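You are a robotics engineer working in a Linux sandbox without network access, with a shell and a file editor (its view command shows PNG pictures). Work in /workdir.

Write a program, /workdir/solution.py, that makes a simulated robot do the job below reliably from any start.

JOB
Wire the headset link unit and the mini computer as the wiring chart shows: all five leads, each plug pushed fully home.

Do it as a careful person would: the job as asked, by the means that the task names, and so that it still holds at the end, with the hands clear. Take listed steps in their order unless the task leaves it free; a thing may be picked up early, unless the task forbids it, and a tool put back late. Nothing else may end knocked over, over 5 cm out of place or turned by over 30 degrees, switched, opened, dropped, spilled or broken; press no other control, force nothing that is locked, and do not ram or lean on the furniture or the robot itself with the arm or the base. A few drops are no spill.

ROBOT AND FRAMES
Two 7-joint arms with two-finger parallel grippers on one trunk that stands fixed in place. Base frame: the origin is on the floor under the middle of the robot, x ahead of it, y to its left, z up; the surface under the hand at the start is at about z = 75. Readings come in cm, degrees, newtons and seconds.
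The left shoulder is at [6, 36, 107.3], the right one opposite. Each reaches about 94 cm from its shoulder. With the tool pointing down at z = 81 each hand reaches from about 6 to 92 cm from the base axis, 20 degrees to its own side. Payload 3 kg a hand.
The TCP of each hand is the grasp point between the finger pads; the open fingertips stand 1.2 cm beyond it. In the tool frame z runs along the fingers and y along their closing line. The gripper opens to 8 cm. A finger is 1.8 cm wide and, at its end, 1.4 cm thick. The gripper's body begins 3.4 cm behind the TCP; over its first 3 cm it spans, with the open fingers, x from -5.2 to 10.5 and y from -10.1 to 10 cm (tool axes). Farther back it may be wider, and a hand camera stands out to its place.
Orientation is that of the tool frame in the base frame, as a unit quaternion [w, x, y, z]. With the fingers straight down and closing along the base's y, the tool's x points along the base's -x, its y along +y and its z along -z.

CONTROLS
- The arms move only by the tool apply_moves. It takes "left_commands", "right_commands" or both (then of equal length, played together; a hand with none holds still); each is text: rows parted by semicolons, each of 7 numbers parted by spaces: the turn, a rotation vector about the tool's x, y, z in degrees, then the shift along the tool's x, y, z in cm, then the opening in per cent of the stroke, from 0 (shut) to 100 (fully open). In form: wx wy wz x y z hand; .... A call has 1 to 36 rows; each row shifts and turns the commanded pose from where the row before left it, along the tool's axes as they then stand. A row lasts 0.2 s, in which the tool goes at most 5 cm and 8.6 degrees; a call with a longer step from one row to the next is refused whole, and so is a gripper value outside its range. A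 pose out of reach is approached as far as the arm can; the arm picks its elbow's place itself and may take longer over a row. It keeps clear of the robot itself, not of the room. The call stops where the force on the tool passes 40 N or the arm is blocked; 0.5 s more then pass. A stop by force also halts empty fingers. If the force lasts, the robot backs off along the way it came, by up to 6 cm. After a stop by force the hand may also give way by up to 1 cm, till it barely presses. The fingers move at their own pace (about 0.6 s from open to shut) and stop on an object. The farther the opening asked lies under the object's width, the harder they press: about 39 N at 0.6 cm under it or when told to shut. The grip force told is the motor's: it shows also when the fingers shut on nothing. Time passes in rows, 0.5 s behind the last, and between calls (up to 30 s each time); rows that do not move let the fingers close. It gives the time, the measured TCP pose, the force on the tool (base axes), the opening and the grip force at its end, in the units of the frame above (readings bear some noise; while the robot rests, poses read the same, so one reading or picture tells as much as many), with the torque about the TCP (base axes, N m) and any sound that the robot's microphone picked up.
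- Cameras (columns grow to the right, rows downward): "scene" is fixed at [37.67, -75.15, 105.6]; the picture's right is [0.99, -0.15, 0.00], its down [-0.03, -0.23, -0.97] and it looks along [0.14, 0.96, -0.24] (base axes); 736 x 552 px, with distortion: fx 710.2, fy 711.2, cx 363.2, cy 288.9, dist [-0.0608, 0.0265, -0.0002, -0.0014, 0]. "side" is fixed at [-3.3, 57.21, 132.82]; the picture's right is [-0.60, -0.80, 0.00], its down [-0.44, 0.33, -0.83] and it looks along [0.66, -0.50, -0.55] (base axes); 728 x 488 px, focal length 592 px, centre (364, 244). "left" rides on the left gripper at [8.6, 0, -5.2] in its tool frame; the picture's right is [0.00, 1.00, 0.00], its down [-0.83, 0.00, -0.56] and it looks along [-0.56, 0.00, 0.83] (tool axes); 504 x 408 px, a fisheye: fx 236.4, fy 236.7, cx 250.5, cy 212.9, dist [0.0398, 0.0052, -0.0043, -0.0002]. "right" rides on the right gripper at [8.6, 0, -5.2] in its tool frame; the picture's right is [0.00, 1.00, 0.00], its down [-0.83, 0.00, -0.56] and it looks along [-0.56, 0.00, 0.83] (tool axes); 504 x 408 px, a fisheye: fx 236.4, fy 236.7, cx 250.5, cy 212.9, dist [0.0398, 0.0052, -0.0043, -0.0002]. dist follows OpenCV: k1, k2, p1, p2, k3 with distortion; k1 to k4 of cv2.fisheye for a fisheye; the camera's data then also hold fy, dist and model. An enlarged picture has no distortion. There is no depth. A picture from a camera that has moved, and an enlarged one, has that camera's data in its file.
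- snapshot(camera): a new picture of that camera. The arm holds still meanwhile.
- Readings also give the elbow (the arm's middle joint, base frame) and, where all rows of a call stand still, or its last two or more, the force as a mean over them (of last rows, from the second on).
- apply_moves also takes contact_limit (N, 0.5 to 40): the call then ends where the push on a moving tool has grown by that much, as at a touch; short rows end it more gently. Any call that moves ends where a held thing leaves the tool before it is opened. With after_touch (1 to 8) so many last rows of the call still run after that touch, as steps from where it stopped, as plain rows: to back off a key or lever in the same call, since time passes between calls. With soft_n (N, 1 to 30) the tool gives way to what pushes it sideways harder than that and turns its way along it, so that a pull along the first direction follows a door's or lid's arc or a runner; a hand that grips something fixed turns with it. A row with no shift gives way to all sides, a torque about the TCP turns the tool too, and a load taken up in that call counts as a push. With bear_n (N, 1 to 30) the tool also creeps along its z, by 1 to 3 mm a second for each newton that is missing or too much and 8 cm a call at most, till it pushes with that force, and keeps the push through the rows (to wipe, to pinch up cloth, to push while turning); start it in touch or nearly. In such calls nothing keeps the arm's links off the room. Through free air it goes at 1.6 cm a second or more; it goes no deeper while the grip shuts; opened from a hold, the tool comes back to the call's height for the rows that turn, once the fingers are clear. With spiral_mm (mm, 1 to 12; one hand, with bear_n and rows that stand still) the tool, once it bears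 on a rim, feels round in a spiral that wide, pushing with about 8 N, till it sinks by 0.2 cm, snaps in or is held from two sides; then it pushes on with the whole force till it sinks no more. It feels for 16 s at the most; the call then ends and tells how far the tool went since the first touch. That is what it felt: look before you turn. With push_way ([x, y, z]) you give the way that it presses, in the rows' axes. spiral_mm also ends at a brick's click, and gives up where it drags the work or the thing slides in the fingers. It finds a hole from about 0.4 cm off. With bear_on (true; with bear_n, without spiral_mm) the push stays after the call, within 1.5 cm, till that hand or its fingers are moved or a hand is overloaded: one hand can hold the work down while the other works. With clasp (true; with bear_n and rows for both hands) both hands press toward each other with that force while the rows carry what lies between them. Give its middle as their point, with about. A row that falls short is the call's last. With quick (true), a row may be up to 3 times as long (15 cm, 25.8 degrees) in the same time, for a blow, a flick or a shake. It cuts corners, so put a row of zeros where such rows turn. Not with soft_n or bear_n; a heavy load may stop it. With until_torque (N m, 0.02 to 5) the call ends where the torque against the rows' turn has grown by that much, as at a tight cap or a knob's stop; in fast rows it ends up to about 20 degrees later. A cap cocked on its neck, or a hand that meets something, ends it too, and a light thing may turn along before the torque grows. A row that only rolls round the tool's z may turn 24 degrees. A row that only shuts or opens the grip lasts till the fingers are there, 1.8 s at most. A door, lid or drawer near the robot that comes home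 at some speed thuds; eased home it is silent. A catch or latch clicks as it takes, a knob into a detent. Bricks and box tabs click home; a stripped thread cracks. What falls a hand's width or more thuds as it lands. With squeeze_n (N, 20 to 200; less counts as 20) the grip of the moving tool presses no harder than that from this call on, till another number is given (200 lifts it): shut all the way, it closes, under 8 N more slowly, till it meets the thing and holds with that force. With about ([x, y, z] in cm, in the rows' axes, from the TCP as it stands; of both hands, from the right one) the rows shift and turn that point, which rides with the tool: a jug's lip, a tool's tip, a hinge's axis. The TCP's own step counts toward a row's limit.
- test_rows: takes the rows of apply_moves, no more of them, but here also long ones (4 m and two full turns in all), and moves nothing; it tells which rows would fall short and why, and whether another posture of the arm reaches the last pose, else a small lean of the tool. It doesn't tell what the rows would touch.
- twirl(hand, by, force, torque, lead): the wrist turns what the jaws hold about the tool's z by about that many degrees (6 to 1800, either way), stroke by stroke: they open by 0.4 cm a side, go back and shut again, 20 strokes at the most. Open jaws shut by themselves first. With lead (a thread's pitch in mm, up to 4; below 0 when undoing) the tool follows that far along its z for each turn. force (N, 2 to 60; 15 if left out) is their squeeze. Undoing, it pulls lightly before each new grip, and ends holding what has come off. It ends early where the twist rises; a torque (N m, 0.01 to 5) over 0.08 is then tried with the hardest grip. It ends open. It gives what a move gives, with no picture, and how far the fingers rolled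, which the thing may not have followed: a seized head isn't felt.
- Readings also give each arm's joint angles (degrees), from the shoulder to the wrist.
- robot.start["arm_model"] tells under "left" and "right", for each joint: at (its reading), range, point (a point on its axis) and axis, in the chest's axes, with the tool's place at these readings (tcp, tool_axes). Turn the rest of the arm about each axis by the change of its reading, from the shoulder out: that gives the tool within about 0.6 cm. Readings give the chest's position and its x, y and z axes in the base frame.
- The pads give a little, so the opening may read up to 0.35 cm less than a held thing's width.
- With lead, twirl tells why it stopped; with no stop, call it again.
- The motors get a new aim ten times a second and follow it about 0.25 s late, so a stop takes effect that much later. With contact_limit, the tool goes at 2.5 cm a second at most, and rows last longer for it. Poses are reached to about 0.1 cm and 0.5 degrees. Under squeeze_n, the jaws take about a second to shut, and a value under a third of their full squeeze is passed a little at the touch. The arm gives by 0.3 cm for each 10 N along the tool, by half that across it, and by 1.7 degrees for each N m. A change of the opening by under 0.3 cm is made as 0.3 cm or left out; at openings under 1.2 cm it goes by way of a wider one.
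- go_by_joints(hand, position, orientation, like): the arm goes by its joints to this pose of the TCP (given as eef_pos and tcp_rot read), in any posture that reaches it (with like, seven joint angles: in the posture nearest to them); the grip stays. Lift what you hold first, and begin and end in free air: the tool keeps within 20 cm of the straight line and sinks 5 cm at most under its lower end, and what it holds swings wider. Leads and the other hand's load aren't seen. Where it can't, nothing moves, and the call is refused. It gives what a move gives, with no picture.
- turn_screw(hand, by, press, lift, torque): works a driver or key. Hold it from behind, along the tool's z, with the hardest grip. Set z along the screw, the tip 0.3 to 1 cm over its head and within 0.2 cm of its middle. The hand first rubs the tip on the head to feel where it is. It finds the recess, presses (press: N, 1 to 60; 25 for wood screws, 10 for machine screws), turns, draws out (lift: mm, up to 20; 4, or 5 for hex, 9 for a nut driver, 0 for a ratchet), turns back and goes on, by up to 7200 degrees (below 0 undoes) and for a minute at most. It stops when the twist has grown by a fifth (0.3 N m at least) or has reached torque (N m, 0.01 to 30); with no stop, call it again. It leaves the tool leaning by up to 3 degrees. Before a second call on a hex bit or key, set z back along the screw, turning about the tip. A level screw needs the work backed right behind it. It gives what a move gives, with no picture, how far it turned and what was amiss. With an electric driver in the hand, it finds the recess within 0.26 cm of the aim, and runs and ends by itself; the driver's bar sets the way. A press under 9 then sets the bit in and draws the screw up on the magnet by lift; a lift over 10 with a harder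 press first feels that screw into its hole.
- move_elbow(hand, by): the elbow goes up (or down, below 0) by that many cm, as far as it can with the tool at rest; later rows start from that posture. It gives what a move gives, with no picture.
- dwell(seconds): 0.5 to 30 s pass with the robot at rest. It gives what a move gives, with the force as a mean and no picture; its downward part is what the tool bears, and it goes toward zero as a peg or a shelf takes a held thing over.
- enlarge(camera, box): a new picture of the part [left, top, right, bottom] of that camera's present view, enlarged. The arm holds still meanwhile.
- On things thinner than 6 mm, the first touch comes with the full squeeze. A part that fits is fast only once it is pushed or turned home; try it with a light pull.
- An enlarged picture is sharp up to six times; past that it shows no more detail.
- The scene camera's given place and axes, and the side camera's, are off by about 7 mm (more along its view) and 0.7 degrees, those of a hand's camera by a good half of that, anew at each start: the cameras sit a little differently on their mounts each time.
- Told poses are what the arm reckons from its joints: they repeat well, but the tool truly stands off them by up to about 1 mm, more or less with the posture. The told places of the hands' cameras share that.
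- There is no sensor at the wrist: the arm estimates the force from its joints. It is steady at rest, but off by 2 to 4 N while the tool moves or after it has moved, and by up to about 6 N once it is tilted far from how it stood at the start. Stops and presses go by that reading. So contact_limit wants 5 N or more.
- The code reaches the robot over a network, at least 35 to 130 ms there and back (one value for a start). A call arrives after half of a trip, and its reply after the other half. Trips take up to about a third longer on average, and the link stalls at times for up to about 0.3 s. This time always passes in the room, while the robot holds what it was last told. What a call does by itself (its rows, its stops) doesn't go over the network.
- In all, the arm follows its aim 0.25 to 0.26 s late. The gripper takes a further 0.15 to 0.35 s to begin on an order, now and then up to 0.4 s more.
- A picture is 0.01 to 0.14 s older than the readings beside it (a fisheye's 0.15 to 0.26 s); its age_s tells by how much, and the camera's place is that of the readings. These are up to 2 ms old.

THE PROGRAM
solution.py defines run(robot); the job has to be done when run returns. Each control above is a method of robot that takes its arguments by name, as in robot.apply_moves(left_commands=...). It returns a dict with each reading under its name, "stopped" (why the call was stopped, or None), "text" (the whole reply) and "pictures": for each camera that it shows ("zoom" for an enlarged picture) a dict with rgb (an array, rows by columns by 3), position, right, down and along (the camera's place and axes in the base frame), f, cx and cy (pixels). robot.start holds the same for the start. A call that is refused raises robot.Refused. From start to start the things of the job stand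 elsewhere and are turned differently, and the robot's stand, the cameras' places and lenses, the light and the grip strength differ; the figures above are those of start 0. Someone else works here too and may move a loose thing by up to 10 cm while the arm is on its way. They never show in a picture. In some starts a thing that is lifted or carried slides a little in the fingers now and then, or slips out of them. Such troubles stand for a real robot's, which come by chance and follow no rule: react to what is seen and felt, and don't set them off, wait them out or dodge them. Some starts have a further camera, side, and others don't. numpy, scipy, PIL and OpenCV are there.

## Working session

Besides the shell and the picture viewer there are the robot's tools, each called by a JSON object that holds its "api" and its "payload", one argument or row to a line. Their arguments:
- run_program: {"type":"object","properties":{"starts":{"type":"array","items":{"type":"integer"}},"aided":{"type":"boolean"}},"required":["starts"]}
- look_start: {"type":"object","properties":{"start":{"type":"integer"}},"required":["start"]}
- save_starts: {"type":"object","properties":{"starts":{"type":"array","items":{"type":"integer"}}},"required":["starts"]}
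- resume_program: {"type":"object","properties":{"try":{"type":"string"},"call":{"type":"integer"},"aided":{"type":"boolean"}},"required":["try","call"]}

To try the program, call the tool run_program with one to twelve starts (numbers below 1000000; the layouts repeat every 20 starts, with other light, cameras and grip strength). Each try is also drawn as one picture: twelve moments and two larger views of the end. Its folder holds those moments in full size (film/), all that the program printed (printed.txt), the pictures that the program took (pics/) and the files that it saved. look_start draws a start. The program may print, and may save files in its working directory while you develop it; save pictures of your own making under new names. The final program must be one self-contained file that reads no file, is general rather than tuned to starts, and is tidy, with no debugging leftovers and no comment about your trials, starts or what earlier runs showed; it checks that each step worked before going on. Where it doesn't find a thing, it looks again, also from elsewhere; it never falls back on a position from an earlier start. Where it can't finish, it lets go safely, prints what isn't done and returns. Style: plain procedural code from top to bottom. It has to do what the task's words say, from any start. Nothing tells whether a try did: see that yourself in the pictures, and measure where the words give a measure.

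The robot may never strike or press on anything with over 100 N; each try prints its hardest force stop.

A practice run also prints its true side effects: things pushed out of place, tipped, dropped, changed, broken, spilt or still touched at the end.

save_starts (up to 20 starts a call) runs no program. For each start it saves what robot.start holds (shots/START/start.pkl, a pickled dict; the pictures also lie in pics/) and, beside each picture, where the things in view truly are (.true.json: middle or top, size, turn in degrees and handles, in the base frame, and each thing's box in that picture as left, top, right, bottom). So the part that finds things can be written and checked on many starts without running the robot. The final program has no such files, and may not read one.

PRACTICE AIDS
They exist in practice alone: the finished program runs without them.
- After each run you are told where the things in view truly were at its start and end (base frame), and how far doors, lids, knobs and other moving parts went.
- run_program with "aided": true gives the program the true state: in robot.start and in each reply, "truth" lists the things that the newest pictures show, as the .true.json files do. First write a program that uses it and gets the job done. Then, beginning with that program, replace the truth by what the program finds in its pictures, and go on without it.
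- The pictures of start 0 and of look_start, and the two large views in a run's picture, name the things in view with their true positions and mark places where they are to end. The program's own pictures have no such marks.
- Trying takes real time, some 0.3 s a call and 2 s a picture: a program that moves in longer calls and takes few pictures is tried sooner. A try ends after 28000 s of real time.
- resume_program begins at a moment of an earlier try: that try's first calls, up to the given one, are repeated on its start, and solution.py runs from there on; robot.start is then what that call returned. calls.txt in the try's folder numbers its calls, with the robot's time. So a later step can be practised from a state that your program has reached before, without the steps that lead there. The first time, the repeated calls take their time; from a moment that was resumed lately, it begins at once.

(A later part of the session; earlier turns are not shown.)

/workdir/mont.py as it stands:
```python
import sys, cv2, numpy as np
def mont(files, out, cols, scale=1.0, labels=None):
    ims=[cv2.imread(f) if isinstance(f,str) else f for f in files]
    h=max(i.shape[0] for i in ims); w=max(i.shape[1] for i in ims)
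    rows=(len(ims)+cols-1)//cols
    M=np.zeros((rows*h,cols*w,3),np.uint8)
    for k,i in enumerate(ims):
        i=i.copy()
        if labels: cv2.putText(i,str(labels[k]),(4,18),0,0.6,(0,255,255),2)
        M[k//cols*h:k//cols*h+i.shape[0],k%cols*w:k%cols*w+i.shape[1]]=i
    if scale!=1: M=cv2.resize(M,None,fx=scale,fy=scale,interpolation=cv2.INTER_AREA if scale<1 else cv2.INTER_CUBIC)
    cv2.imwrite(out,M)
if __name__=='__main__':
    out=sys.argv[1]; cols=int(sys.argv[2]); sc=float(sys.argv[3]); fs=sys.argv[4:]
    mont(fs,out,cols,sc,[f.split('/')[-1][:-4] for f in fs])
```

{"api": "run_program", "payload": {
  "starts": [0,6,8,13,15,19],
  "aided": true
}}

```text
start 0: the program ran to its end; ended at 70 s after 53 calls; force stops 0; side effects: none; picture: runs/009_start0/film.png
truly, at the start (base frame, cm): red lead middle [38.8, 37.4, 75.2]; red plug middle [49.9, 38.6, 75.6], turned -100.0 degrees; red plug middle [48.9, 32.5, 75.6], turned -100.0 degrees; purple lead middle [44.6, 17.9, 75.4]; purple plug middle [53.6, 24.7, 75.6], turned -67.0 degrees; purple plug middle [55.7, 18.9, 75.6], turned -69.0 degrees; blue lead middle [48.5, 13.5, 75.3]; blue plug middle [59.6, 12.8, 75.5], turned -109.0 degrees; blue plug middle [57.6, 6.9, 75.5], turned -109.0 degrees; yellow lead middle [38.1, -1.4, 75.4]; yellow plug middle [49.4, 0.2, 75.7], turned -94.0 degrees; yellow plug middle [48.7, -5.7, 75.7], turned -98.0 degrees; green lead middle [41.8, -9.4, 75.3]; green plug middle [52.7, -12.7, 75.6], turned -121.0 degrees; green plug middle [49.6, -18.0, 75.6], turned -123.0 degrees; wiring chart middle [86.6, 13.8, 92.8], turned -90.0 degrees
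truly, at the end (base frame, cm): red lead middle [38.8, 37.4, 75.2]; red plug middle [49.9, 38.6, 75.6], turned -100.0 degrees; red plug middle [48.9, 32.5, 75.6], turned -100.0 degrees; purple lead middle [44.6, 17.9, 75.4]; purple plug middle [53.6, 24.7, 75.6], turned -67.0 degrees; purple plug middle [55.7, 18.9, 75.6], turned -69.0 degrees; blue lead middle [48.5, 13.5, 75.3]; blue plug middle [59.6, 12.8, 75.5], turned -109.0 degrees; blue plug middle [57.6, 6.9, 75.5], turned -109.0 degrees; yellow lead middle [38.1, -1.4, 75.4]; yellow plug middle [49.4, 0.2, 75.7], turned -94.0 degrees; yellow plug middle [48.7, -5.7, 75.7], turned -98.0 degrees; green lead middle [41.8, -9.4, 75.3]; green plug middle [52.7, -12.7, 75.6], turned -121.0 degrees; green plug middle [49.6, -18.0, 75.6], turned -123.0 degrees; sorter panel middle [61.0, -42.6, 81.1], turned 0.0 degrees
left True [3, 4, 3, 3, 5, 5] [66.45   5.515 74.91 ] -0.009 [ 0.15 -0.07  0.02  0.15 -0.11  0.18] 0.007
right True [3, 4, 4, 4, 5, 6] [66.487  5.53  75.047] -0.068 [ 0.22  0.38 -0.48 -0.14  0.02 -0.12] 0.0063

start 6: the program ran to its end; ended at 68 s after 53 calls; force stops 0; side effects: none; picture: runs/009_start6/film.png
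truly, at the start (base frame, cm): red lead middle [39.8, 19.8, 75.3]; red plug middle [51.1, 20.1, 75.6], turned -105.0 degrees; red plug middle [49.5, 14.1, 75.6], turned -105.0 degrees; purple lead middle [25.1, 2.3, 75.1]; purple plug middle [33.6, 9.6, 75.6], turned -65.0 degrees; purple plug middle [36.2, 4.0, 75.6], turned -65.0 degrees; blue lead middle [39.7, -9.0, 75.2]; blue plug middle [48.3, -8.7, 75.5], turned -74.0 degrees; blue plug middle [50.0, -14.6, 75.5], turned -74.0 degrees; yellow lead middle [28.7, -8.6, 75.3]; yellow plug middle [39.5, -12.1, 75.7], turned -124.0 degrees; yellow plug middle [36.1, -17.3, 75.7], turned -124.0 degrees; green lead middle [36.5, -27.6, 75.3]; green plug middle [47.8, -25.6, 75.6], turned -96.0 degrees; green plug middle [47.2, -31.8, 75.6], turned -96.0 degrees; sorter panel middle [51.0, -52.6, 81.1], turned 0.0 degrees
truly, at the end (base frame, cm): red lead middle [39.8, 19.8, 75.3]; red plug middle [51.1, 20.1, 75.6], turned -105.0 degrees; red plug middle [49.5, 14.1, 75.6], turned -105.0 degrees; purple lead middle [25.1, 2.3, 75.1]; purple plug middle [33.6, 9.6, 75.6], turned -65.0 degrees; purple plug middle [36.2, 4.0, 75.6], turned -65.0 degrees; blue lead middle [39.7, -9.0, 75.2]; blue plug middle [48.3, -8.7, 75.5], turned -74.0 degrees; blue plug middle [50.0, -14.6, 75.5], turned -74.0 degrees; yellow lead middle [28.7, -8.6, 75.3]; yellow plug middle [39.5, -12.1, 75.7], turned -124.0 degrees; yellow plug middle [36.1, -17.3, 75.7], turned -124.0 degrees; green lead middle [36.5, -27.6, 75.3]; green plug middle [47.8, -25.6, 75.6], turned -96.0 degrees; green plug middle [47.2, -31.8, 75.6], turned -96.0 degrees; sorter panel middle [51.0, -52.6, 81.1], turned 0.0 degrees
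left True [2, 4, 3, 3, 5, 5] [56.489 -4.374 74.961] 0.06 [ 0.1  -0.11  0.28  0.11  0.23 -0.17] 0.0067
right True [3, 4, 4, 4, 5, 6] [56.443 -4.37  75.02 ] -0.0 [ 0.06 -0.52 -0.65  0.08  0.25  0.15] 0.0084

start 8: the program ran to its end; ended at 67 s after 53 calls; force stops 0; side effects: none; picture: runs/009_start8/film.png
truly, at the start (base frame, cm): red lead middle [54.3, 35.1, 75.3]; red plug middle [65.4, 33.2, 75.6], turned -116.0 degrees; red plug middle [62.7, 27.6, 75.6], turned -116.0 degrees; purple lead middle [54.8, 9.6, 75.3]; purple plug middle [62.6, 17.6, 75.6], turned -57.0 degrees; purple plug middle [64.9, 13.5, 75.6], turned -55.0 degrees; blue lead middle [56.3, 3.6, 75.4]; blue plug middle [66.9, 7.6, 75.5], turned -85.0 degrees; blue plug middle [67.2, 1.4, 75.5], turned -87.0 degrees; yellow lead middle [49.7, -11.4, 75.3]; yellow plug middle [60.9, -9.1, 75.7], turned -94.0 degrees; yellow plug middle [60.4, -15.3, 75.7], turned -94.0 degrees; green lead middle [50.7, -27.7, 75.3]; green plug middle [58.8, -19.6, 75.6], turned -61.0 degrees; green plug middle [61.8, -25.1, 75.6], turned -61.0 degrees; sorter panel middle [66.0, -47.7, 81.1], turned 0.0 degrees
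truly, at the end (base frame, cm): red lead middle [54.3, 35.1, 75.3]; red plug middle [65.4, 33.2, 75.6], turned -116.0 degrees; red plug middle [62.7, 27.6, 75.6], turned -116.0 degrees; purple lead middle [54.8, 9.6, 75.3]; purple plug middle [62.6, 17.6, 75.6], turned -57.0 degrees; purple plug middle [64.9, 13.5, 75.6], turned -55.0 degrees; blue lead middle [56.3, 3.6, 75.4]; blue plug middle [66.9, 7.6, 75.5], turned -85.0 degrees; blue plug middle [67.2, 1.4, 75.5], turned -87.0 degrees; yellow lead middle [49.7, -11.4, 75.3]; yellow plug middle [60.9, -9.1, 75.7], turned -94.0 degrees; yellow plug middle [60.4, -15.3, 75.7], turned -94.0 degrees; green lead middle [50.7, -27.7, 75.3]; green plug middle [58.8, -19.6, 75.6], turned -61.0 degrees; green plug middle [61.8, -25.1, 75.6], turned -61.0 degrees; sorter panel middle [66.0, -47.7, 81.1], turned 0.0 degrees
left True [2, 4, 3, 3, 5, 5] [71.419  0.53  74.925] -0.011 [-0.05 -0.24  0.62  0.16  0.15 -0.14] 0.0056
right True [3, 4, 4, 4, 4, 6] [71.489  0.494 75.017] 0.022 [ 0.35  0.09 -0.53 -0.39  0.23 -0.11] 0.0075

start 13: the program ran to its end; ended at 68 s after 53 calls; force stops 0; side effects: none; picture: runs/009_start13/film.png
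truly, at the start (base frame, cm): red lead middle [41.5, 39.7, 75.2]; red plug middle [52.4, 36.9, 75.6], turned -120.0 degrees; red plug middle [49.2, 31.5, 75.6], turned -120.0 degrees; purple lead middle [44.8, 15.6, 75.2]; purple plug middle [55.3, 19.7, 75.6], turned -85.0 degrees; purple plug middle [55.7, 13.6, 75.6], turned -88.0 degrees; blue lead middle [52.0, 15.0, 75.5]; blue plug middle [64.0, 15.1, 75.5], turned -103.0 degrees; blue plug middle [60.8, 9.2, 75.5], turned -102.0 degrees; yellow lead middle [51.4, 4.3, 75.3]; yellow plug middle [62.7, 2.8, 75.7], turned -113.0 degrees; yellow plug middle [60.2, -2.9, 75.7], turned -113.0 degrees; green lead middle [42.8, -15.5, 75.2]; green plug middle [53.1, -10.4, 75.6], turned -79.0 degrees; green plug middle [54.3, -16.5, 75.6], turned -79.0 degrees; sorter panel middle [66.0, -37.6, 81.1], turned 0.0 degrees
truly, at the end (base frame, cm): red lead middle [41.5, 39.7, 75.2]; red plug middle [52.4, 36.9, 75.6], turned -120.0 degrees; red plug middle [49.2, 31.5, 75.6], turned -120.0 degrees; purple lead middle [44.8, 15.6, 75.2]; purple plug middle [55.3, 19.7, 75.6], turned -85.0 degrees; purple plug middle [55.7, 13.6, 75.6], turned -88.0 degrees; blue lead middle [52.0, 15.0, 75.5]; blue plug middle [64.0, 15.1, 75.5], turned -103.0 degrees; blue plug middle [60.8, 9.2, 75.5], turned -102.0 degrees; yellow lead middle [51.4, 4.3, 75.3]; yellow plug middle [62.7, 2.8, 75.7], turned -113.0 degrees; yellow plug middle [60.2, -2.9, 75.7], turned -113.0 degrees; green lead middle [42.8, -15.5, 75.2]; green plug middle [53.1, -10.4, 75.6], turned -79.0 degrees; green plug middle [54.3, -16.5, 75.6], turned -79.0 degrees; sorter panel middle [66.0, -37.6, 81.1], turned 0.0 degrees
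left True [3, 4, 3, 3, 5, 5] [71.398 10.466 74.914] -0.137 [ 0.59 -0.3  -0.39 -0.09 -0.19  0.15] 0.0083
right True [2, 4, 4, 4, 5, 6] [71.421 10.647 74.988] -0.016 [ 0.51 -0.65 -1.01  0.08 -0.39 -0.39] 0.0054

start 15: the program ran to its end; ended at 73 s after 53 calls; force stops 0; side effects: none; picture: runs/009_start15/film.png
truly, at the start (base frame, cm): red lead middle [38.1, 19.6, 75.3]; red plug middle [45.2, 28.3, 75.6], turned -56.0 degrees; red plug middle [48.7, 23.3, 75.6], turned -55.0 degrees; purple lead middle [33.9, 13.8, 75.4]; purple plug middle [45.1, 15.4, 75.6], turned -99.0 degrees; purple plug middle [44.0, 9.3, 75.6], turned -94.0 degrees; blue lead middle [39.6, -6.9, 75.3]; blue plug middle [49.0, -0.8, 75.5], turned -73.0 degrees; blue plug middle [50.8, -6.7, 75.5], turned -74.0 degrees; yellow lead middle [30.3, -13.5, 75.6]; yellow plug middle [38.4, -5.8, 75.7], turned -63.0 degrees; yellow plug middle [41.6, -11.0, 75.7], turned -65.0 degrees; green lead middle [27.9, -18.8, 75.2]; green plug middle [39.3, -21.5, 75.6], turned -118.0 degrees; green plug middle [35.8, -26.8, 75.6], turned -119.0 degrees; sorter panel middle [51.0, -47.6, 81.1], turned 0.0 degrees
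truly, at the end (base frame, cm): red lead middle [38.1, 19.6, 75.3]; red plug middle [45.2, 28.3, 75.6], turned -56.0 degrees; red plug middle [48.7, 23.3, 75.6], turned -55.0 degrees; purple lead middle [33.9, 13.8, 75.4]; purple plug middle [45.1, 15.4, 75.6], turned -99.0 degrees; purple plug middle [44.0, 9.3, 75.6], turned -94.0 degrees; blue lead middle [39.6, -6.9, 75.3]; blue plug middle [49.0, -0.8, 75.5], turned -73.0 degrees; blue plug middle [50.8, -6.7, 75.5], turned -74.0 degrees; yellow lead middle [30.3, -13.5, 75.6]; yellow plug middle [38.4, -5.8, 75.7], turned -63.0 degrees; yellow plug middle [41.6, -11.0, 75.7], turned -65.0 degrees; green lead middle [27.9, -18.8, 75.2]; green plug middle [39.3, -21.5, 75.6], turned -118.0 degrees; green plug middle [35.8, -26.8, 75.6], turned -119.0 degrees; sorter panel middle [51.0, -47.6, 81.1], turned 0.0 degrees
left True [3, 4, 3, 5, 5, 6] [56.534  0.502 75.017] 0.06 [ 0.07 -0.11 -1.06 -0.28  0.21 -0.2 ] 0.01
right True [3, 4, 4, 4, 5, 6] [56.449  0.451 75.046] 0.072 [ 0.21 -0.06 -0.8  -0.1   0.05 -0.38] 0.0059

start 19: the program ran to its end; ended at 67 s after 53 calls; force stops 0; side effects: none; picture: runs/009_start19/film.png
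truly, at the start (base frame, cm): red lead middle [41.7, 17.6, 75.3]; red plug middle [48.1, 26.4, 75.6], turned -52.0 degrees; red plug middle [52.6, 21.7, 75.7], turned -60.0 degrees; purple lead middle [43.5, 14.9, 75.5]; purple plug middle [54.6, 13.3, 75.6], turned -115.0 degrees; purple plug middle [52.0, 7.6, 75.6], turned -114.0 degrees; blue lead middle [50.3, -5.1, 75.3]; blue plug middle [58.8, 0.3, 75.5], turned -57.0 degrees; blue plug middle [62.1, -4.9, 75.5], turned -57.0 degrees; yellow lead middle [35.7, -14.3, 75.1]; yellow plug middle [45.9, -9.3, 75.7], turned -80.0 degrees; yellow plug middle [47.0, -15.4, 75.7], turned -80.0 degrees; green lead middle [46.8, -36.1, 75.3]; green plug middle [55.1, -28.1, 75.6], turned -62.0 degrees; green plug middle [58.0, -33.6, 75.6], turned -62.0 degrees; sorter panel middle [61.0, -52.6, 81.1], turned 0.0 degrees
truly, at the end (base frame, cm): red lead middle [41.7, 17.6, 75.3]; red plug middle [48.1, 26.4, 75.6], turned -52.0 degrees; red plug middle [52.6, 21.7, 75.7], turned -60.0 degrees; purple lead middle [43.5, 14.9, 75.5]; purple plug middle [54.6, 13.3, 75.6], turned -115.0 degrees; purple plug middle [52.0, 7.6, 75.6], turned -114.0 degrees; blue lead middle [50.3, -5.1, 75.3]; blue plug middle [58.8, 0.3, 75.5], turned -57.0 degrees; blue plug middle [62.1, -4.9, 75.5], turned -57.0 degrees; yellow lead middle [35.7, -14.3, 75.1]; yellow plug middle [45.9, -9.3, 75.7], turned -80.0 degrees; yellow plug middle [47.0, -15.4, 75.7], turned -80.0 degrees; green lead middle [46.8, -36.1, 75.3]; green plug middle [55.1, -28.1, 75.6], turned -62.0 degrees; green plug middle [58.0, -33.6, 75.6], turned -62.0 degrees; sorter panel middle [61.0, -52.6, 81.1], turned 0.0 degrees
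left True [2, 4, 3, 3, 5, 5] [66.604 -4.725 74.965] 0.489 [-0.25 -0.05  0.31 -0.38  0.69  0.24] 0.0131
right True [3, 4, 4, 4, 5, 6] [66.461 -4.532 75.105] -0.129 [ 0.    0.12  0.07  0.3  -0.37  0.05] 0.0064
```

```bash
cd /workdir; python3 - <<'E'
import pickle,glob
from mont import mont
ims=[]
for s in (0,8):
    D=pickle.load(open(f'runs/009_start{s}/scan.pkl','rb'))
    ims+=[D['chart']['rgb'][::-1,::-1,::-1]]+[v['rgb'][:,:,::-1] for v,_,_ in D['leftpads']]
mont(ims,'v/a.png',3)
E
```

```text
(no output)
```

View /workdir/v/a.png

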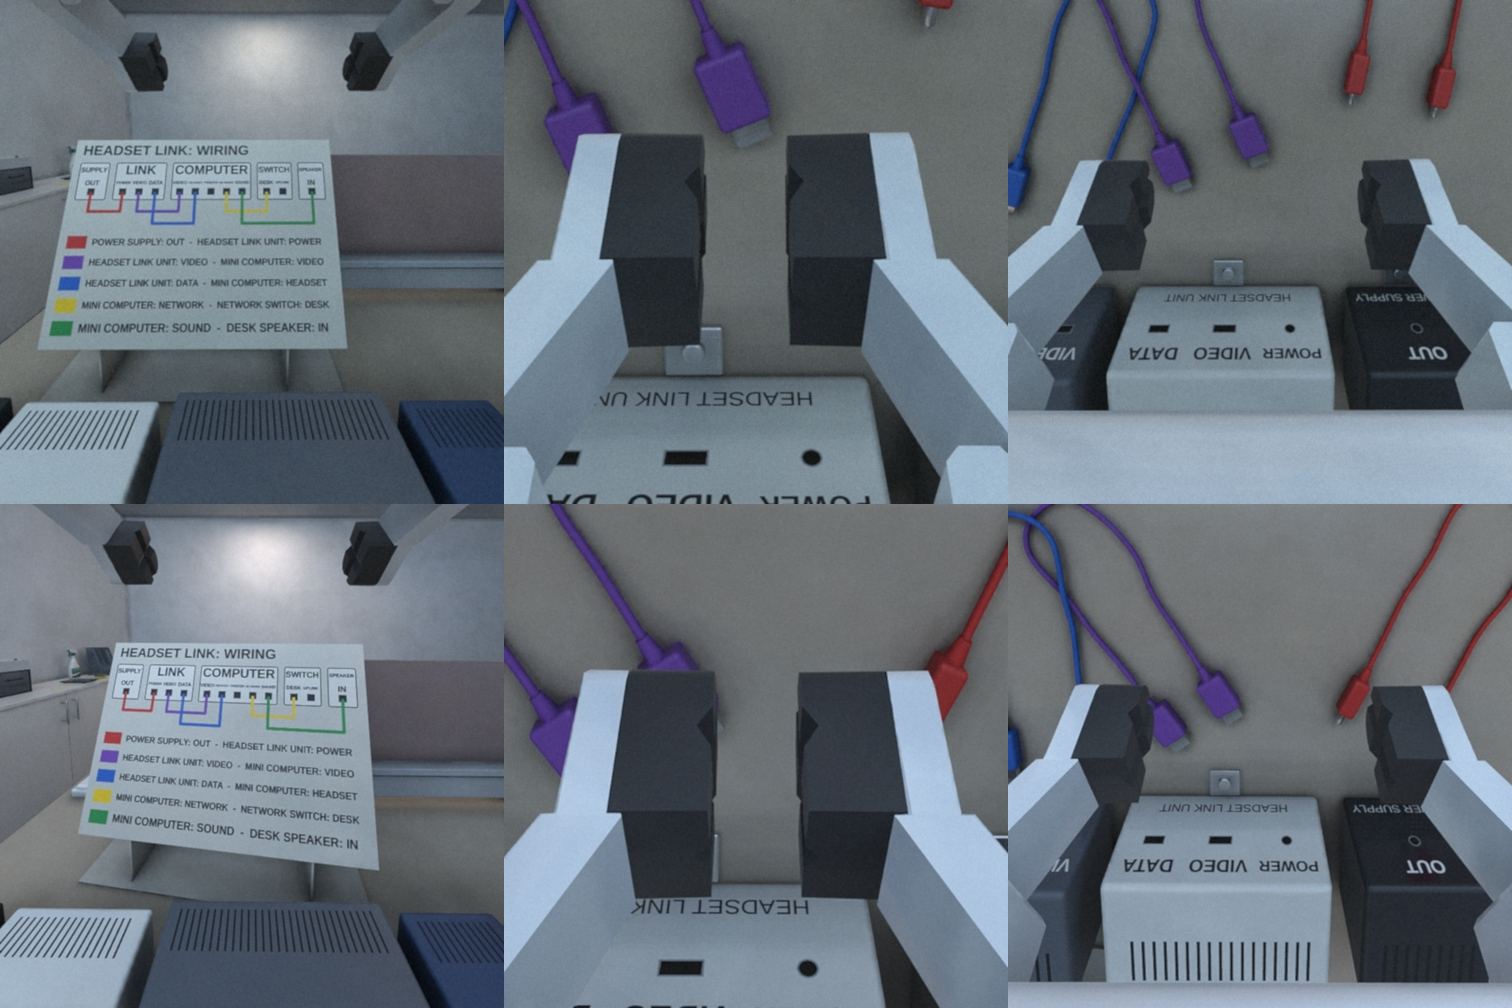

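```bash
cd /workdir && ls && wc -l src/*.py && cat src/00_head.py src/10_motion.py src/20_camera.py
```

```text
__pycache__
base.py
body.py
cal1.pkl
cal1.py
cal2.py
cal3.py
col.py
core.py
dev1.py
lib.py
mk.sh
mont.py
pics
runs
shots
solution.py
src
start0
t_row.py
v
   54 src/00_head.py
   84 src/10_motion.py
   67 src/20_camera.py
  121 src/30_row.py
  326 total
"""Wire the headset link unit and the mini computer as the wiring chart shows.

Lengths are in cm, angles in degrees, forces in newtons. Once the row of devices is found, all work is done in the
row's frame: x = 0 on the device fronts (the leads lie at x < 0), y along the row to the left, z = 0 on the table.
A pose is [x, y, z, yaw, tilt, roll]; with a positive tilt the fingers point forward and down.
"""
import cv2
import numpy as np
from scipy.optimize import least_squares
from scipy.spatial.transform import Rotation

# The devices from left to right: right edge, left edge, height, colour.
DEVICES = {
    "supply": (26.8, 35.2, 7.5, (45, 48, 55)),
    "link": (10.3, 24.7, 7.5, (150, 165, 175)),
    "computer": (-13.9, 8.3, 8.0, (62, 72, 86)),
    "switch": (-25.8, -15.8, 7.5, (35, 58, 100)),
    "speaker": (-34.9, -27.7, 13.0, (38, 40, 44)),
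}
DEVICE_DEPTH = 8.0
TABLE_COLOUR = (105, 112, 114)

# The sockets from left to right: place along the row, width and height of the opening (no height: round).
SOCKETS = {
    "supply OUT": (31.0, 0.65, None),
    "link POWER": (22.1, 0.65, None),
    "link VIDEO": (17.5, 1.52, 0.56),
    "link DATA": (12.9, 1.32, 0.56),
    "computer VIDEO": (6.0, 1.52, 0.56),
    "computer HEADSET": (1.6, 1.32, 0.56),
    "computer PRINTER": (-2.8, 1.32, 0.56),
    "computer NETWORK": (-7.2, 1.29, 0.89),
    "computer SOUND": (-11.6, 0.44, None),
    "switch DESK": (-18.5, 1.29, 0.89),
    "switch UPLINK": (-23.1, 1.29, 0.89),
    "speaker IN": (-31.3, 0.44, None),
}
SOCKET_HEIGHT = 4.2

# The leads: hue, and the width, height and pin length of their plugs.
LEADS = {
    "red": (-2.0, 1.3, 1.3, 1.0),
    "purple": (-101.0, 2.1, 1.2, 0.9),
    "blue": (-138.0, 1.8, 1.1, 0.9),
    "yellow": (51.0, 1.6, 1.4, 1.3),
    "green": (144.0, 1.2, 1.2, 1.4),
}
BODY_LENGTH = 3.0
BODY_ROUNDING = 0.22
SLEEVE_LENGTH = 1.0

FINGERS_DOWN = np.diag([-1.0, 1.0, -1.0])
CAMERA_PLACE = np.array([8.6, 0.0, -5.2])
SIDES = {"left": 1.0, "right": -1.0}


# ---------------------------------------------------------------- moving

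def turn(yaw, pitch=0.0, roll=0.0):
    """Axes of a thing whose x is swung left by yaw and raised by pitch."""
    return Rotation.from_euler("ZYX", [yaw, -pitch, roll], degrees=True).as_matrix()


def angles_of(axes):
    yaw, pitch, roll = Rotation.from_matrix(axes).as_euler("ZYX", degrees=True)
    return np.array([yaw, -pitch, roll])


def tool_axes(pose):
    return turn(*pose[3:]) @ FINGERS_DOWN


def shifted(pose, x=0.0, y=0.0, z=0.0):
    return np.asarray(pose, float) + [x, y, z, 0, 0, 0]


def backed_off(pose, distance):
    """The pose drawn back along the fingers."""
    return shifted(pose, *(-distance * tool_axes(pose)[:, 2]))


def read_pose(job, hand):
    origin, axes = job["frame"][hand]
    w, x, y, z = job["reply"][hand + "_tcp_rot"]
    tool = axes.T @ Rotation.from_quat([x, y, z, w]).as_matrix()
    return np.r_[axes.T @ (job["reply"][hand + "_eef_pos"] - origin), angles_of(tool @ FINGERS_DOWN)]


def read_force(job, hand):
    return job["frame"][hand][1].T @ job["reply"][hand + "_wrist_force"]


def set_frame(job, hand, origin, yaw):
    """From now on this hand reckons in the given frame."""
    old_origin, old_axes = job["frame"][hand]
    aim, axes = job["aim"][hand], turn(yaw)
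    job["aim"][hand] = np.r_[axes.T @ (old_origin + old_axes @ aim[:3] - origin),
                             angles_of(axes.T @ old_axes @ turn(*aim[3:]))]
    job["frame"][hand] = (np.array(origin, float), axes)


def send_rows(job, hand, poses, **options):
    """One call that leads the hand through the poses, a row for each."""
    rows, before = [], job["aim"][hand]
    for pose in poses:
        axes = tool_axes(before)
        spin = Rotation.from_matrix(axes.T @ tool_axes(pose)).as_rotvec(degrees=True)
        numbers = [*spin, *(axes.T @ (pose[:3] - before[:3])), job["opening"][hand] / 8.0 * 100]
        rows.append(" ".join("%.4f" % number for number in numbers))
        before = pose
    job["reply"] = job["robot"].apply_moves(**{hand + "_commands": "; ".join(rows)}, **options)
    job["snapped"] = job["snapped"] or "snap" in job["reply"]["text"]
    job["aim"][hand] = read_pose(job, hand) if job["reply"]["stopped"] else before
    return not job["reply"]["stopped"]


def move(job, hand, *waypoints, step=4.5, rest=0, **options):
    """Go through the waypoints on straight lines and stand for `rest` rows. False if the move was stopped."""
    poses, before = [], job["aim"][hand]
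    for waypoint in waypoints:
        change = np.asarray(waypoint, float) - before
        count = int(np.ceil(max(np.linalg.norm(change[:3]) / step, np.abs(change[3:]).sum() / 8.0, 1)))
        poses += [before + change * (k + 1) / count for k in range(count)]
        before = poses[-1]
    poses += [before] * rest
    return all(send_rows(job, hand, poses[k:k + 36], **options) for k in range(0, len(poses), 36))


def set_opening(job, hand, opening):
    job["opening"][hand] = opening
    move(job, hand, job["aim"][hand])
    return job["reply"][hand + "_grip_width"]


def viewing_pose(camera_place, yaw, tilt):
    """The pose that brings the hand's camera to a place."""
    pose = np.array([0, 0, 0, yaw, tilt, 0], float)
    return shifted(pose, *(camera_place - tool_axes(pose) @ CAMERA_PLACE))


# ---------------------------------------------------------------- pictures

def make_view(picture, frame, mount):
    """A picture with its camera put into a frame and corrected by the error of the camera's mount."""
    origin, frame_axes = frame
    axes = np.array([picture["right"], picture["down"], picture["along"]], float).T
    place = np.asarray(picture["position"], float) + axes @ mount[:3]
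    axes = axes @ Rotation.from_rotvec(mount[3:], degrees=True).as_matrix()
    return {"picture": picture, "rgb": picture["rgb"], "place": frame_axes.T @ (place - origin),
            "axes": frame_axes.T @ axes, "centre": np.array([picture["cx"], picture["cy"]], float),
            "focal": np.array([picture["f"], picture.get("fy", picture["f"])], float),
            "fisheye": picture["dist"] if picture.get("model") == "fisheye" else None}


def project(view, points):
    local = (np.asarray(points, float) - view["place"]) @ view["axes"]
    if view["fisheye"] is None:
        return view["centre"] + view["focal"] * local[..., :2] / np.maximum(local[..., 2:], 1e-3)
    radius = np.linalg.norm(local[..., :2], axis=-1, keepdims=True) + 1e-9
    angle = np.arctan2(radius, local[..., 2:])
    bent = angle * (1 + sum(k * angle ** (2 * n + 2) for n, k in enumerate(view["fisheye"])))
    return view["centre"] + view["focal"] * local[..., :2] / radius * bent


def sight_lines(view, pixels):
    """Directions of an enlarged picture's pixels."""
    flat = (pixels - view["centre"]) / view["focal"]
    lines = np.concatenate([flat, np.ones_like(flat[..., :1])], -1) @ view["axes"].T
    return lines / np.linalg.norm(lines, axis=-1, keepdims=True)


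def sample(image, pixels, outside=0.0):
    """The image's values at a grid (rows by columns by 2) of pixel places."""
    return cv2.remap(image, np.ascontiguousarray(pixels, np.float32), None, cv2.INTER_LINEAR,
                     borderMode=cv2.BORDER_CONSTANT, borderValue=(outside,) * 4)


def plane_grid(corner, across, down, width, height, cell):
    a, b = np.meshgrid(np.arange(round(width / cell)) * cell, np.arange(round(height / cell)) * cell)
    return np.asarray(corner, float) + a[..., None] * across + b[..., None] * down


def snapshot(job, hand):
    picture = job["robot"].snapshot(camera=hand)["pictures"][hand]
    return make_view(picture, job["frame"][hand], job["mount"][hand])


def look(job, hand, points):
    """An enlarged picture, from the resting hand's camera, of the part of its view that holds the points."""
    lens = job["robot"].start["pictures"][hand]
    pose = read_pose(job, hand)
    tool = tool_axes(pose)
    view = make_view(lens, job["frame"][hand], job["mount"][hand])
    view["place"], view["axes"] = pose[:3] + tool @ CAMERA_PLACE, tool @ job["camera axes"][hand]
    pixels = project(view, points)
    size = np.array(lens["rgb"].shape[1::-1])
    half = np.clip(np.ptp(pixels, axis=0).max() / 2, 42, size.min() / 2)
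    middle = np.clip((pixels.min(0) + pixels.max(0)) / 2, half, size - half)
    box = [int(round(edge)) for edge in (*(middle - half), *(middle + half))]
    picture = job["robot"].enlarge(camera=hand, box=box)["pictures"]["zoom"]
    return make_view(picture, job["frame"][hand], job["mount"][hand])


def around(point, radius):
    return np.asarray(point, float) + radius * np.vstack([np.eye(3), -np.eye(3)])
```

```bash
cd /workdir && cat src/30_row.py dev1.py mk.sh lib.py mont.py
```

```text
# ---------------------------------------------------------------- the row of devices

def row_pattern():
    """Points on the devices and on the table round them, with their colours."""
    points, colours = [], []
    for right, left, height, colour in DEVICES.values():
        for y in np.arange(right + 0.6, left - 0.5, 1.2):
            points += [(x, y, height) for x in (0.6, 3.0, 5.0, DEVICE_DEPTH - 1.0)]
            points += [(0, y, z) for z in (0.6, 2.8, height - 0.6)]
            points += [(x, y, 0) for x in (-0.7, -1.5, -3.0, -5.0)]
            colours += [colour] * 7 + [TABLE_COLOUR] * 4
    return np.array(points, float), np.array(colours, float)


def find_row(views, table):
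    """Rough place (x, y in the base frame) of the row's origin in wide views, and how well the row fits there."""
    points, colours = row_pattern()
    wanted = np.log(colours)
    wanted = wanted - 0.5 * wanted.mean(1, keepdims=True)
    best, score = np.array([65.0, 0.0]), -1.0
    for reach, pitch in ((25.0, 1.25), (1.5, 0.25)):
        offsets = np.arange(-reach, reach + 0.01, pitch)
        places = np.array([(best[0] + dx, best[1] + dy, table) for dx in offsets for dy in offsets])
        scores = np.zeros(len(places))
        for view in views:
            seen = sample(view["rgb"], project(view, places[:, None] + points)).astype(float)
            weight = (seen.sum(2, keepdims=True) > 25) + 1e-6
            seen = np.log(seen + 5)
            seen = seen - 0.5 * seen.mean(2, keepdims=True)
            a = seen - (seen * weight).sum(1, keepdims=True) / weight.sum(1, keepdims=True)
            b = wanted - (wanted * weight).sum(1, keepdims=True) / weight.sum(1, keepdims=True)
            fit = (a * b * weight).sum((1, 2)) / np.sqrt((a * a * weight).sum((1, 2)) * (b * b * weight).sum((1, 2)) + 1e-9)
            scores += fit * np.sqrt(weight.mean((1, 2))) / len(views)
        best, score = places[scores.argmax(), :2], scores.max()
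    return best, score


def socket_place(name):
    return np.array([0.0, SOCKETS[name][0], SOCKET_HEIGHT])


def socket_template(name, cell):
    """A socket as it looks from straight ahead: a black opening in a light rim on its device's front."""
    _, width, height = SOCKETS[name]
    a, b = np.meshgrid(*(np.arange(-n, n + 1) * cell for n in (int((width / 2 + 0.4) / cell),
                                                               int(((height or width) / 2 + 0.4) / cell))))
    outside = np.hypot(a, b) - width / 2 if height is None else np.maximum(abs(a) - width / 2, abs(b) - height / 2)
    front = (np.mean(DEVICES[name.split()[0]][3]) - 25) / 95
    template = np.clip(outside / cell + 0.5, 0, 1) + (front - 1) * np.clip((outside - 0.09) / cell + 0.5, 0, 1)
    return cv2.GaussianBlur(template.astype(np.float32), (0, 0), 0.04 / cell)


def socket_matches(view, name, reach, cell):
    """How well the socket matches at each shift (down, right) of up to `reach` from its place; None if out of view."""
    template = socket_template(name, cell)
    height, width = np.array(template.shape) * cell + 2 * reach
    corner = socket_place(name) + [0, (width - cell) / 2, (height - cell) / 2]
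    pixels = project(view, plane_grid(corner, np.array([0, -1, 0]), np.array([0, 0, -1]), width, height, cell))
    if pixels.min() < 0 or (pixels > np.array(view["rgb"].shape[1::-1]) - 1).any():
        return None
    return cv2.matchTemplate(sample(view["rgb"].astype(np.float32).mean(2), pixels), template, cv2.TM_CCOEFF_NORMED)


def find_sockets(view, reach, cell=0.02):
    """The pixels of the sockets in a view. The sockets first vote on a common shift, then each is taken by itself."""
    matches = {name: socket_matches(view, name, reach, cell) for name in SOCKETS}
    matches = {name: match for name, match in matches.items() if match is not None}
    if not matches:
        return {}
    near = int(0.25 / cell)
    votes = sum(cv2.dilate(np.maximum(match, 0) ** 3, np.ones((near, near))) + 0.1 * match for match in matches.values())
    top, left = np.maximum(np.array(np.unravel_index(votes.argmax(), votes.shape)) - near, 1)
    found = {}
    for name, match in matches.items():
        window = match[top:min(top + 2 * near + 1, len(match) - 1), left:min(left + 2 * near + 1, len(match) - 1)]
        r, c = np.array(np.unravel_index(window.argmax(), window.shape)) + (top, left)
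        if match[r, c] < 0.72 or match[r, c] < match[r - 1:r + 2, c - 1:c + 2].max():
            continue
        down, right = ((p[0] - p[2]) / (2 * (p[0] - 2 * p[1] + p[2]) - 1e-9) for p in (match[r - 1:r + 2, c], match[r, c - 1:c + 2]))
        found[name] = project(view, socket_place(name) + [0, reach - (c + right) * cell, reach - (r + down) * cell])
    return found


def fit_row(job, hand, views, sightings):
    """Fit the row's frame and the camera's mount to the sighted sockets. Gives the typical miss in cm."""
    def misses(values):
        out = []
        for view, found in zip(views, sightings):
            view = make_view(view["picture"], (values[:3], turn(values[3])), values[4:])
            for name, pixel in found.items():
                distance = np.linalg.norm(socket_place(name) - view["place"])
                out += list((project(view, socket_place(name)) - pixel) / view["focal"] * distance / 0.015)
        return np.r_[out, values[4:7] / 0.25, values[7:] / 0.3, values[3] / 2.0]

    origin, axes = job["frame"][hand]
    fit = least_squares(misses, np.r_[origin, angles_of(axes)[0], job["mount"][hand]], loss="soft_l1")
    set_frame(job, hand, fit.x[:3], fit.x[3])
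    job["mount"][hand] = fit.x[4:]
    return np.median(np.abs(fit.fun[:-7])) * 0.015


def survey_sockets(job, hand):
    """Look at this hand's half of the sockets from several sides; that fixes both the row and the camera."""
    side = SIDES[hand]
    stations = [(25, 0, 22), (14, 25, 22), (17, 0, 48), (19, -25, 22), (12, 0, 0), (6, 0, 22)]
    spare = [(20, 10, 35), (10, -10, 35), (26, 0, 40)]
    views, sightings = [], []
    for number, (y, yaw, tilt) in enumerate(stations + spare):
        target = np.array([0, side * y, SOCKET_HEIGHT])
        camera = target - 21 * turn(side * yaw, tilt - 66)[:, 0]
        move(job, hand, viewing_pose(camera, side * yaw, tilt), rest=3)
        views.append(look(job, hand, around(target, 11)))
        sightings.append(find_sockets(views[-1], 0.5 if sum(map(len, sightings)) > 5 else 1.5))
        if not any(sightings):
            continue
        miss = fit_row(job, hand, views, sightings)
        if sum(len(found) >= 2 for found in sightings) >= len(stations) and miss < 0.03:
            return True
    return False


import pickle
def run(robot):
    job = {"robot": robot, "reply": robot.start, "snapped": False, "aim": {}, "frame": {}, "mount": {}, "opening": {}, "camera axes": {}}
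    for hand in SIDES:
        job["frame"][hand] = (np.zeros(3), np.eye(3))
        job["mount"][hand] = np.zeros(6)
        job["opening"][hand] = 8.0
        job["aim"][hand] = read_pose(job, hand)
        job["camera axes"][hand] = tool_axes(job["aim"][hand]).T @ make_view(robot.start["pictures"][hand], job["frame"][hand], np.zeros(6))["axes"]
    place, score = find_row([make_view(robot.start["pictures"][h], job["frame"][h], np.zeros(6)) for h in SIDES], 75.0)
    for hand in SIDES:
        set_frame(job, hand, [*place, 75.0], 0)
    park = lambda h: np.array([-18, SIDES[h] * 38, 30, 0, 0, 0.0])
    move(job, "right", park("right"))
    D = {}
    fit0 = fit_row
    def fit1(job, hand, views, sightings):
        m = fit0(job, hand, views, sightings)
        D[hand + "cal"] = (views, sightings)
        return m
    globals()["fit_row"] = fit1
    for hand in SIDES:
        ok = survey_sockets(job, hand)
        v, sg = D[hand + "cal"]
        print(hand, ok, [len(x) for x in sg], job["frame"][hand][0].round(3), angles_of(job["frame"][hand][1]).round(3)[0], job["mount"][hand].round(2), round(fit0(job, hand, v, sg), 4))
        views = []
        for k, y in enumerate((-2, 9, 20, 31)):
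            y *= SIDES[hand]
            move(job, hand, viewing_pose(np.array([-19 + 4 * (-1) ** k, y, 27]), 0, -12), rest=3)
            views.append(look(job, hand, [[x, y + dy, 0] for x in (-33, 2) for dy in (-12, 12)]))
        D[hand] = views
        D[hand+"pads"] = []
        for op in (1.0, 5.0):
            job["opening"][hand] = op
            move(job, hand, [-20, SIDES[hand] * 20, 22, 0, -25, 0], rest=5)
            pose = read_pose(job, hand)
            D[hand+"pads"].append((look(job, hand, around(pose[:3], 2 + op / 2)), pose, job["reply"][hand + "_grip_width"]))
        job["opening"][hand] = 8.0
        if hand == "left":
            move(job, hand, viewing_pose(np.array([-14, 0, 36]), 0, 50), rest=3)
            D["chart"] = look(job, hand, [[20, y, z] for y in (-27, 27) for z in (12, 36)])
        move(job, hand, park(hand))
    D["frame"] = job["frame"]; D["mount"] = job["mount"]
    pickle.dump(D, open("scan.pkl", "wb"))
#!/bin/bash
# mk.sh [dev tail]
cd /workdir; cat src/[0-9]*.py > core.py; if [ -n "$1" ]; then cat core.py $1 > solution.py; else cp core.py solution.py; fi; python3 -m py_compile solution.py
import json, pickle, cv2, numpy as np
from scipy.spatial.transform import Rotation as Rot
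def loadpic(path):
    p=json.load(open(path[:-4]+'.json'))
    for k in ('position','right','down','along','dist'):
        if k in p: p[k]=np.array(p[k],float)
    p['rgb']=cv2.imread(path)[:,:,::-1].copy()
    return p
def camR(p): return np.array([p['right'],p['down'],p['along']],float)
def project(p,P):
    P=np.asarray(P,float); q=(P.reshape(-1,3)-p['position'])@camR(p).T
    m=p.get('model'); fy=p.get('fy',p['f'])
    if m=='fisheye':
        r=np.hypot(q[:,0],q[:,1])+1e-12; th=np.arctan2(r,q[:,2]); k=p['dist']
        d=th*(1+k[0]*th**2+k[1]*th**4+k[2]*th**6+k[3]*th**8)
        x,y=q[:,0]/r*d,q[:,1]/r*d
    else:
        x,y=q[:,0]/q[:,2],q[:,1]/q[:,2]
        if m=='radial':
            k1,k2,p1,p2,k3=p['dist']; r2=x*x+y*y; g=1+k1*r2+k2*r2**2+k3*r2**3
            x,y=x*g+2*p1*x*y+p2*(r2+2*x*x),y*g+p1*(r2+2*y*y)+2*p2*x*y
    return np.stack([p['cx']+p['f']*x,p['cy']+fy*y],-1).reshape(P.shape[:-1]+(2,))
def rays(p,uv):
    uv=np.asarray(uv,float); s=uv.shape[:-1]; uv=uv.reshape(-1,2)
    x=(uv[:,0]-p['cx'])/p['f']; y=(uv[:,1]-p['cy'])/p.get('fy',p['f']); m=p.get('model')
    if m=='fisheye':
        d=np.hypot(x,y)+1e-12; th=d.copy(); k=p['dist']
        for _ in range(20): th=d/(1+k[0]*th**2+k[1]*th**4+k[2]*th**6+k[3]*th**8)
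        q=np.stack([x/d*np.sin(th),y/d*np.sin(th),np.cos(th)],-1)
    else:
        if m=='radial':
            K=np.eye(3); xy=cv2.undistortPoints(np.stack([x,y],-1)[:,None],K,p['dist'])[:,0]; x,y=xy.T
        q=np.stack([x,y,np.ones_like(x)],-1); q/=np.linalg.norm(q,axis=1)[:,None]
    return (q@camR(p)).reshape(s+(3,))
def onplane(p,uv,n,d):
    r=rays(p,uv); n=np.asarray(n,float); t=(d-p['position']@n)/(r@n)
    return p['position']+r*t[...,None]
def ortho(p,o,u,v,w,h,s,interp=cv2.INTER_CUBIC):
    a,b=np.meshgrid(np.arange(int(w*s))/s,np.arange(int(h*s))/s)
    P=np.asarray(o,float)+a[...,None]*np.asarray(u,float)+b[...,None]*np.asarray(v,float)
    uv=project(p,P).astype(np.float32)
    return cv2.remap(p['rgb'],uv[...,0],uv[...,1],interp)
def save(f,rgb): cv2.imwrite(f,np.ascontiguousarray(rgb[...,::-1]) if rgb.ndim==3 else rgb)
import sys, cv2, numpy as np
def mont(files, out, cols, scale=1.0, labels=None):
    ims=[cv2.imread(f) if isinstance(f,str) else f for f in files]
    h=max(i.shape[0] for i in ims); w=max(i.shape[1] for i in ims)
    rows=(len(ims)+cols-1)//cols
    M=np.zeros((rows*h,cols*w,3),np.uint8)
    for k,i in enumerate(ims):
        i=i.copy()
        if labels: cv2.putText(i,str(labels[k]),(4,18),0,0.6,(0,255,255),2)
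        M[k//cols*h:k//cols*h+i.shape[0],k%cols*w:k%cols*w+i.shape[1]]=i
    if scale!=1: M=cv2.resize(M,None,fx=scale,fy=scale,interpolation=cv2.INTER_AREA if scale<1 else cv2.INTER_CUBIC)
    cv2.imwrite(out,M)
if __name__=='__main__':
    out=sys.argv[1]; cols=int(sys.argv[2]); sc=float(sys.argv[3]); fs=sys.argv[4:]
    mont(fs,out,cols,sc,[f.split('/')[-1][:-4] for f in fs])
```

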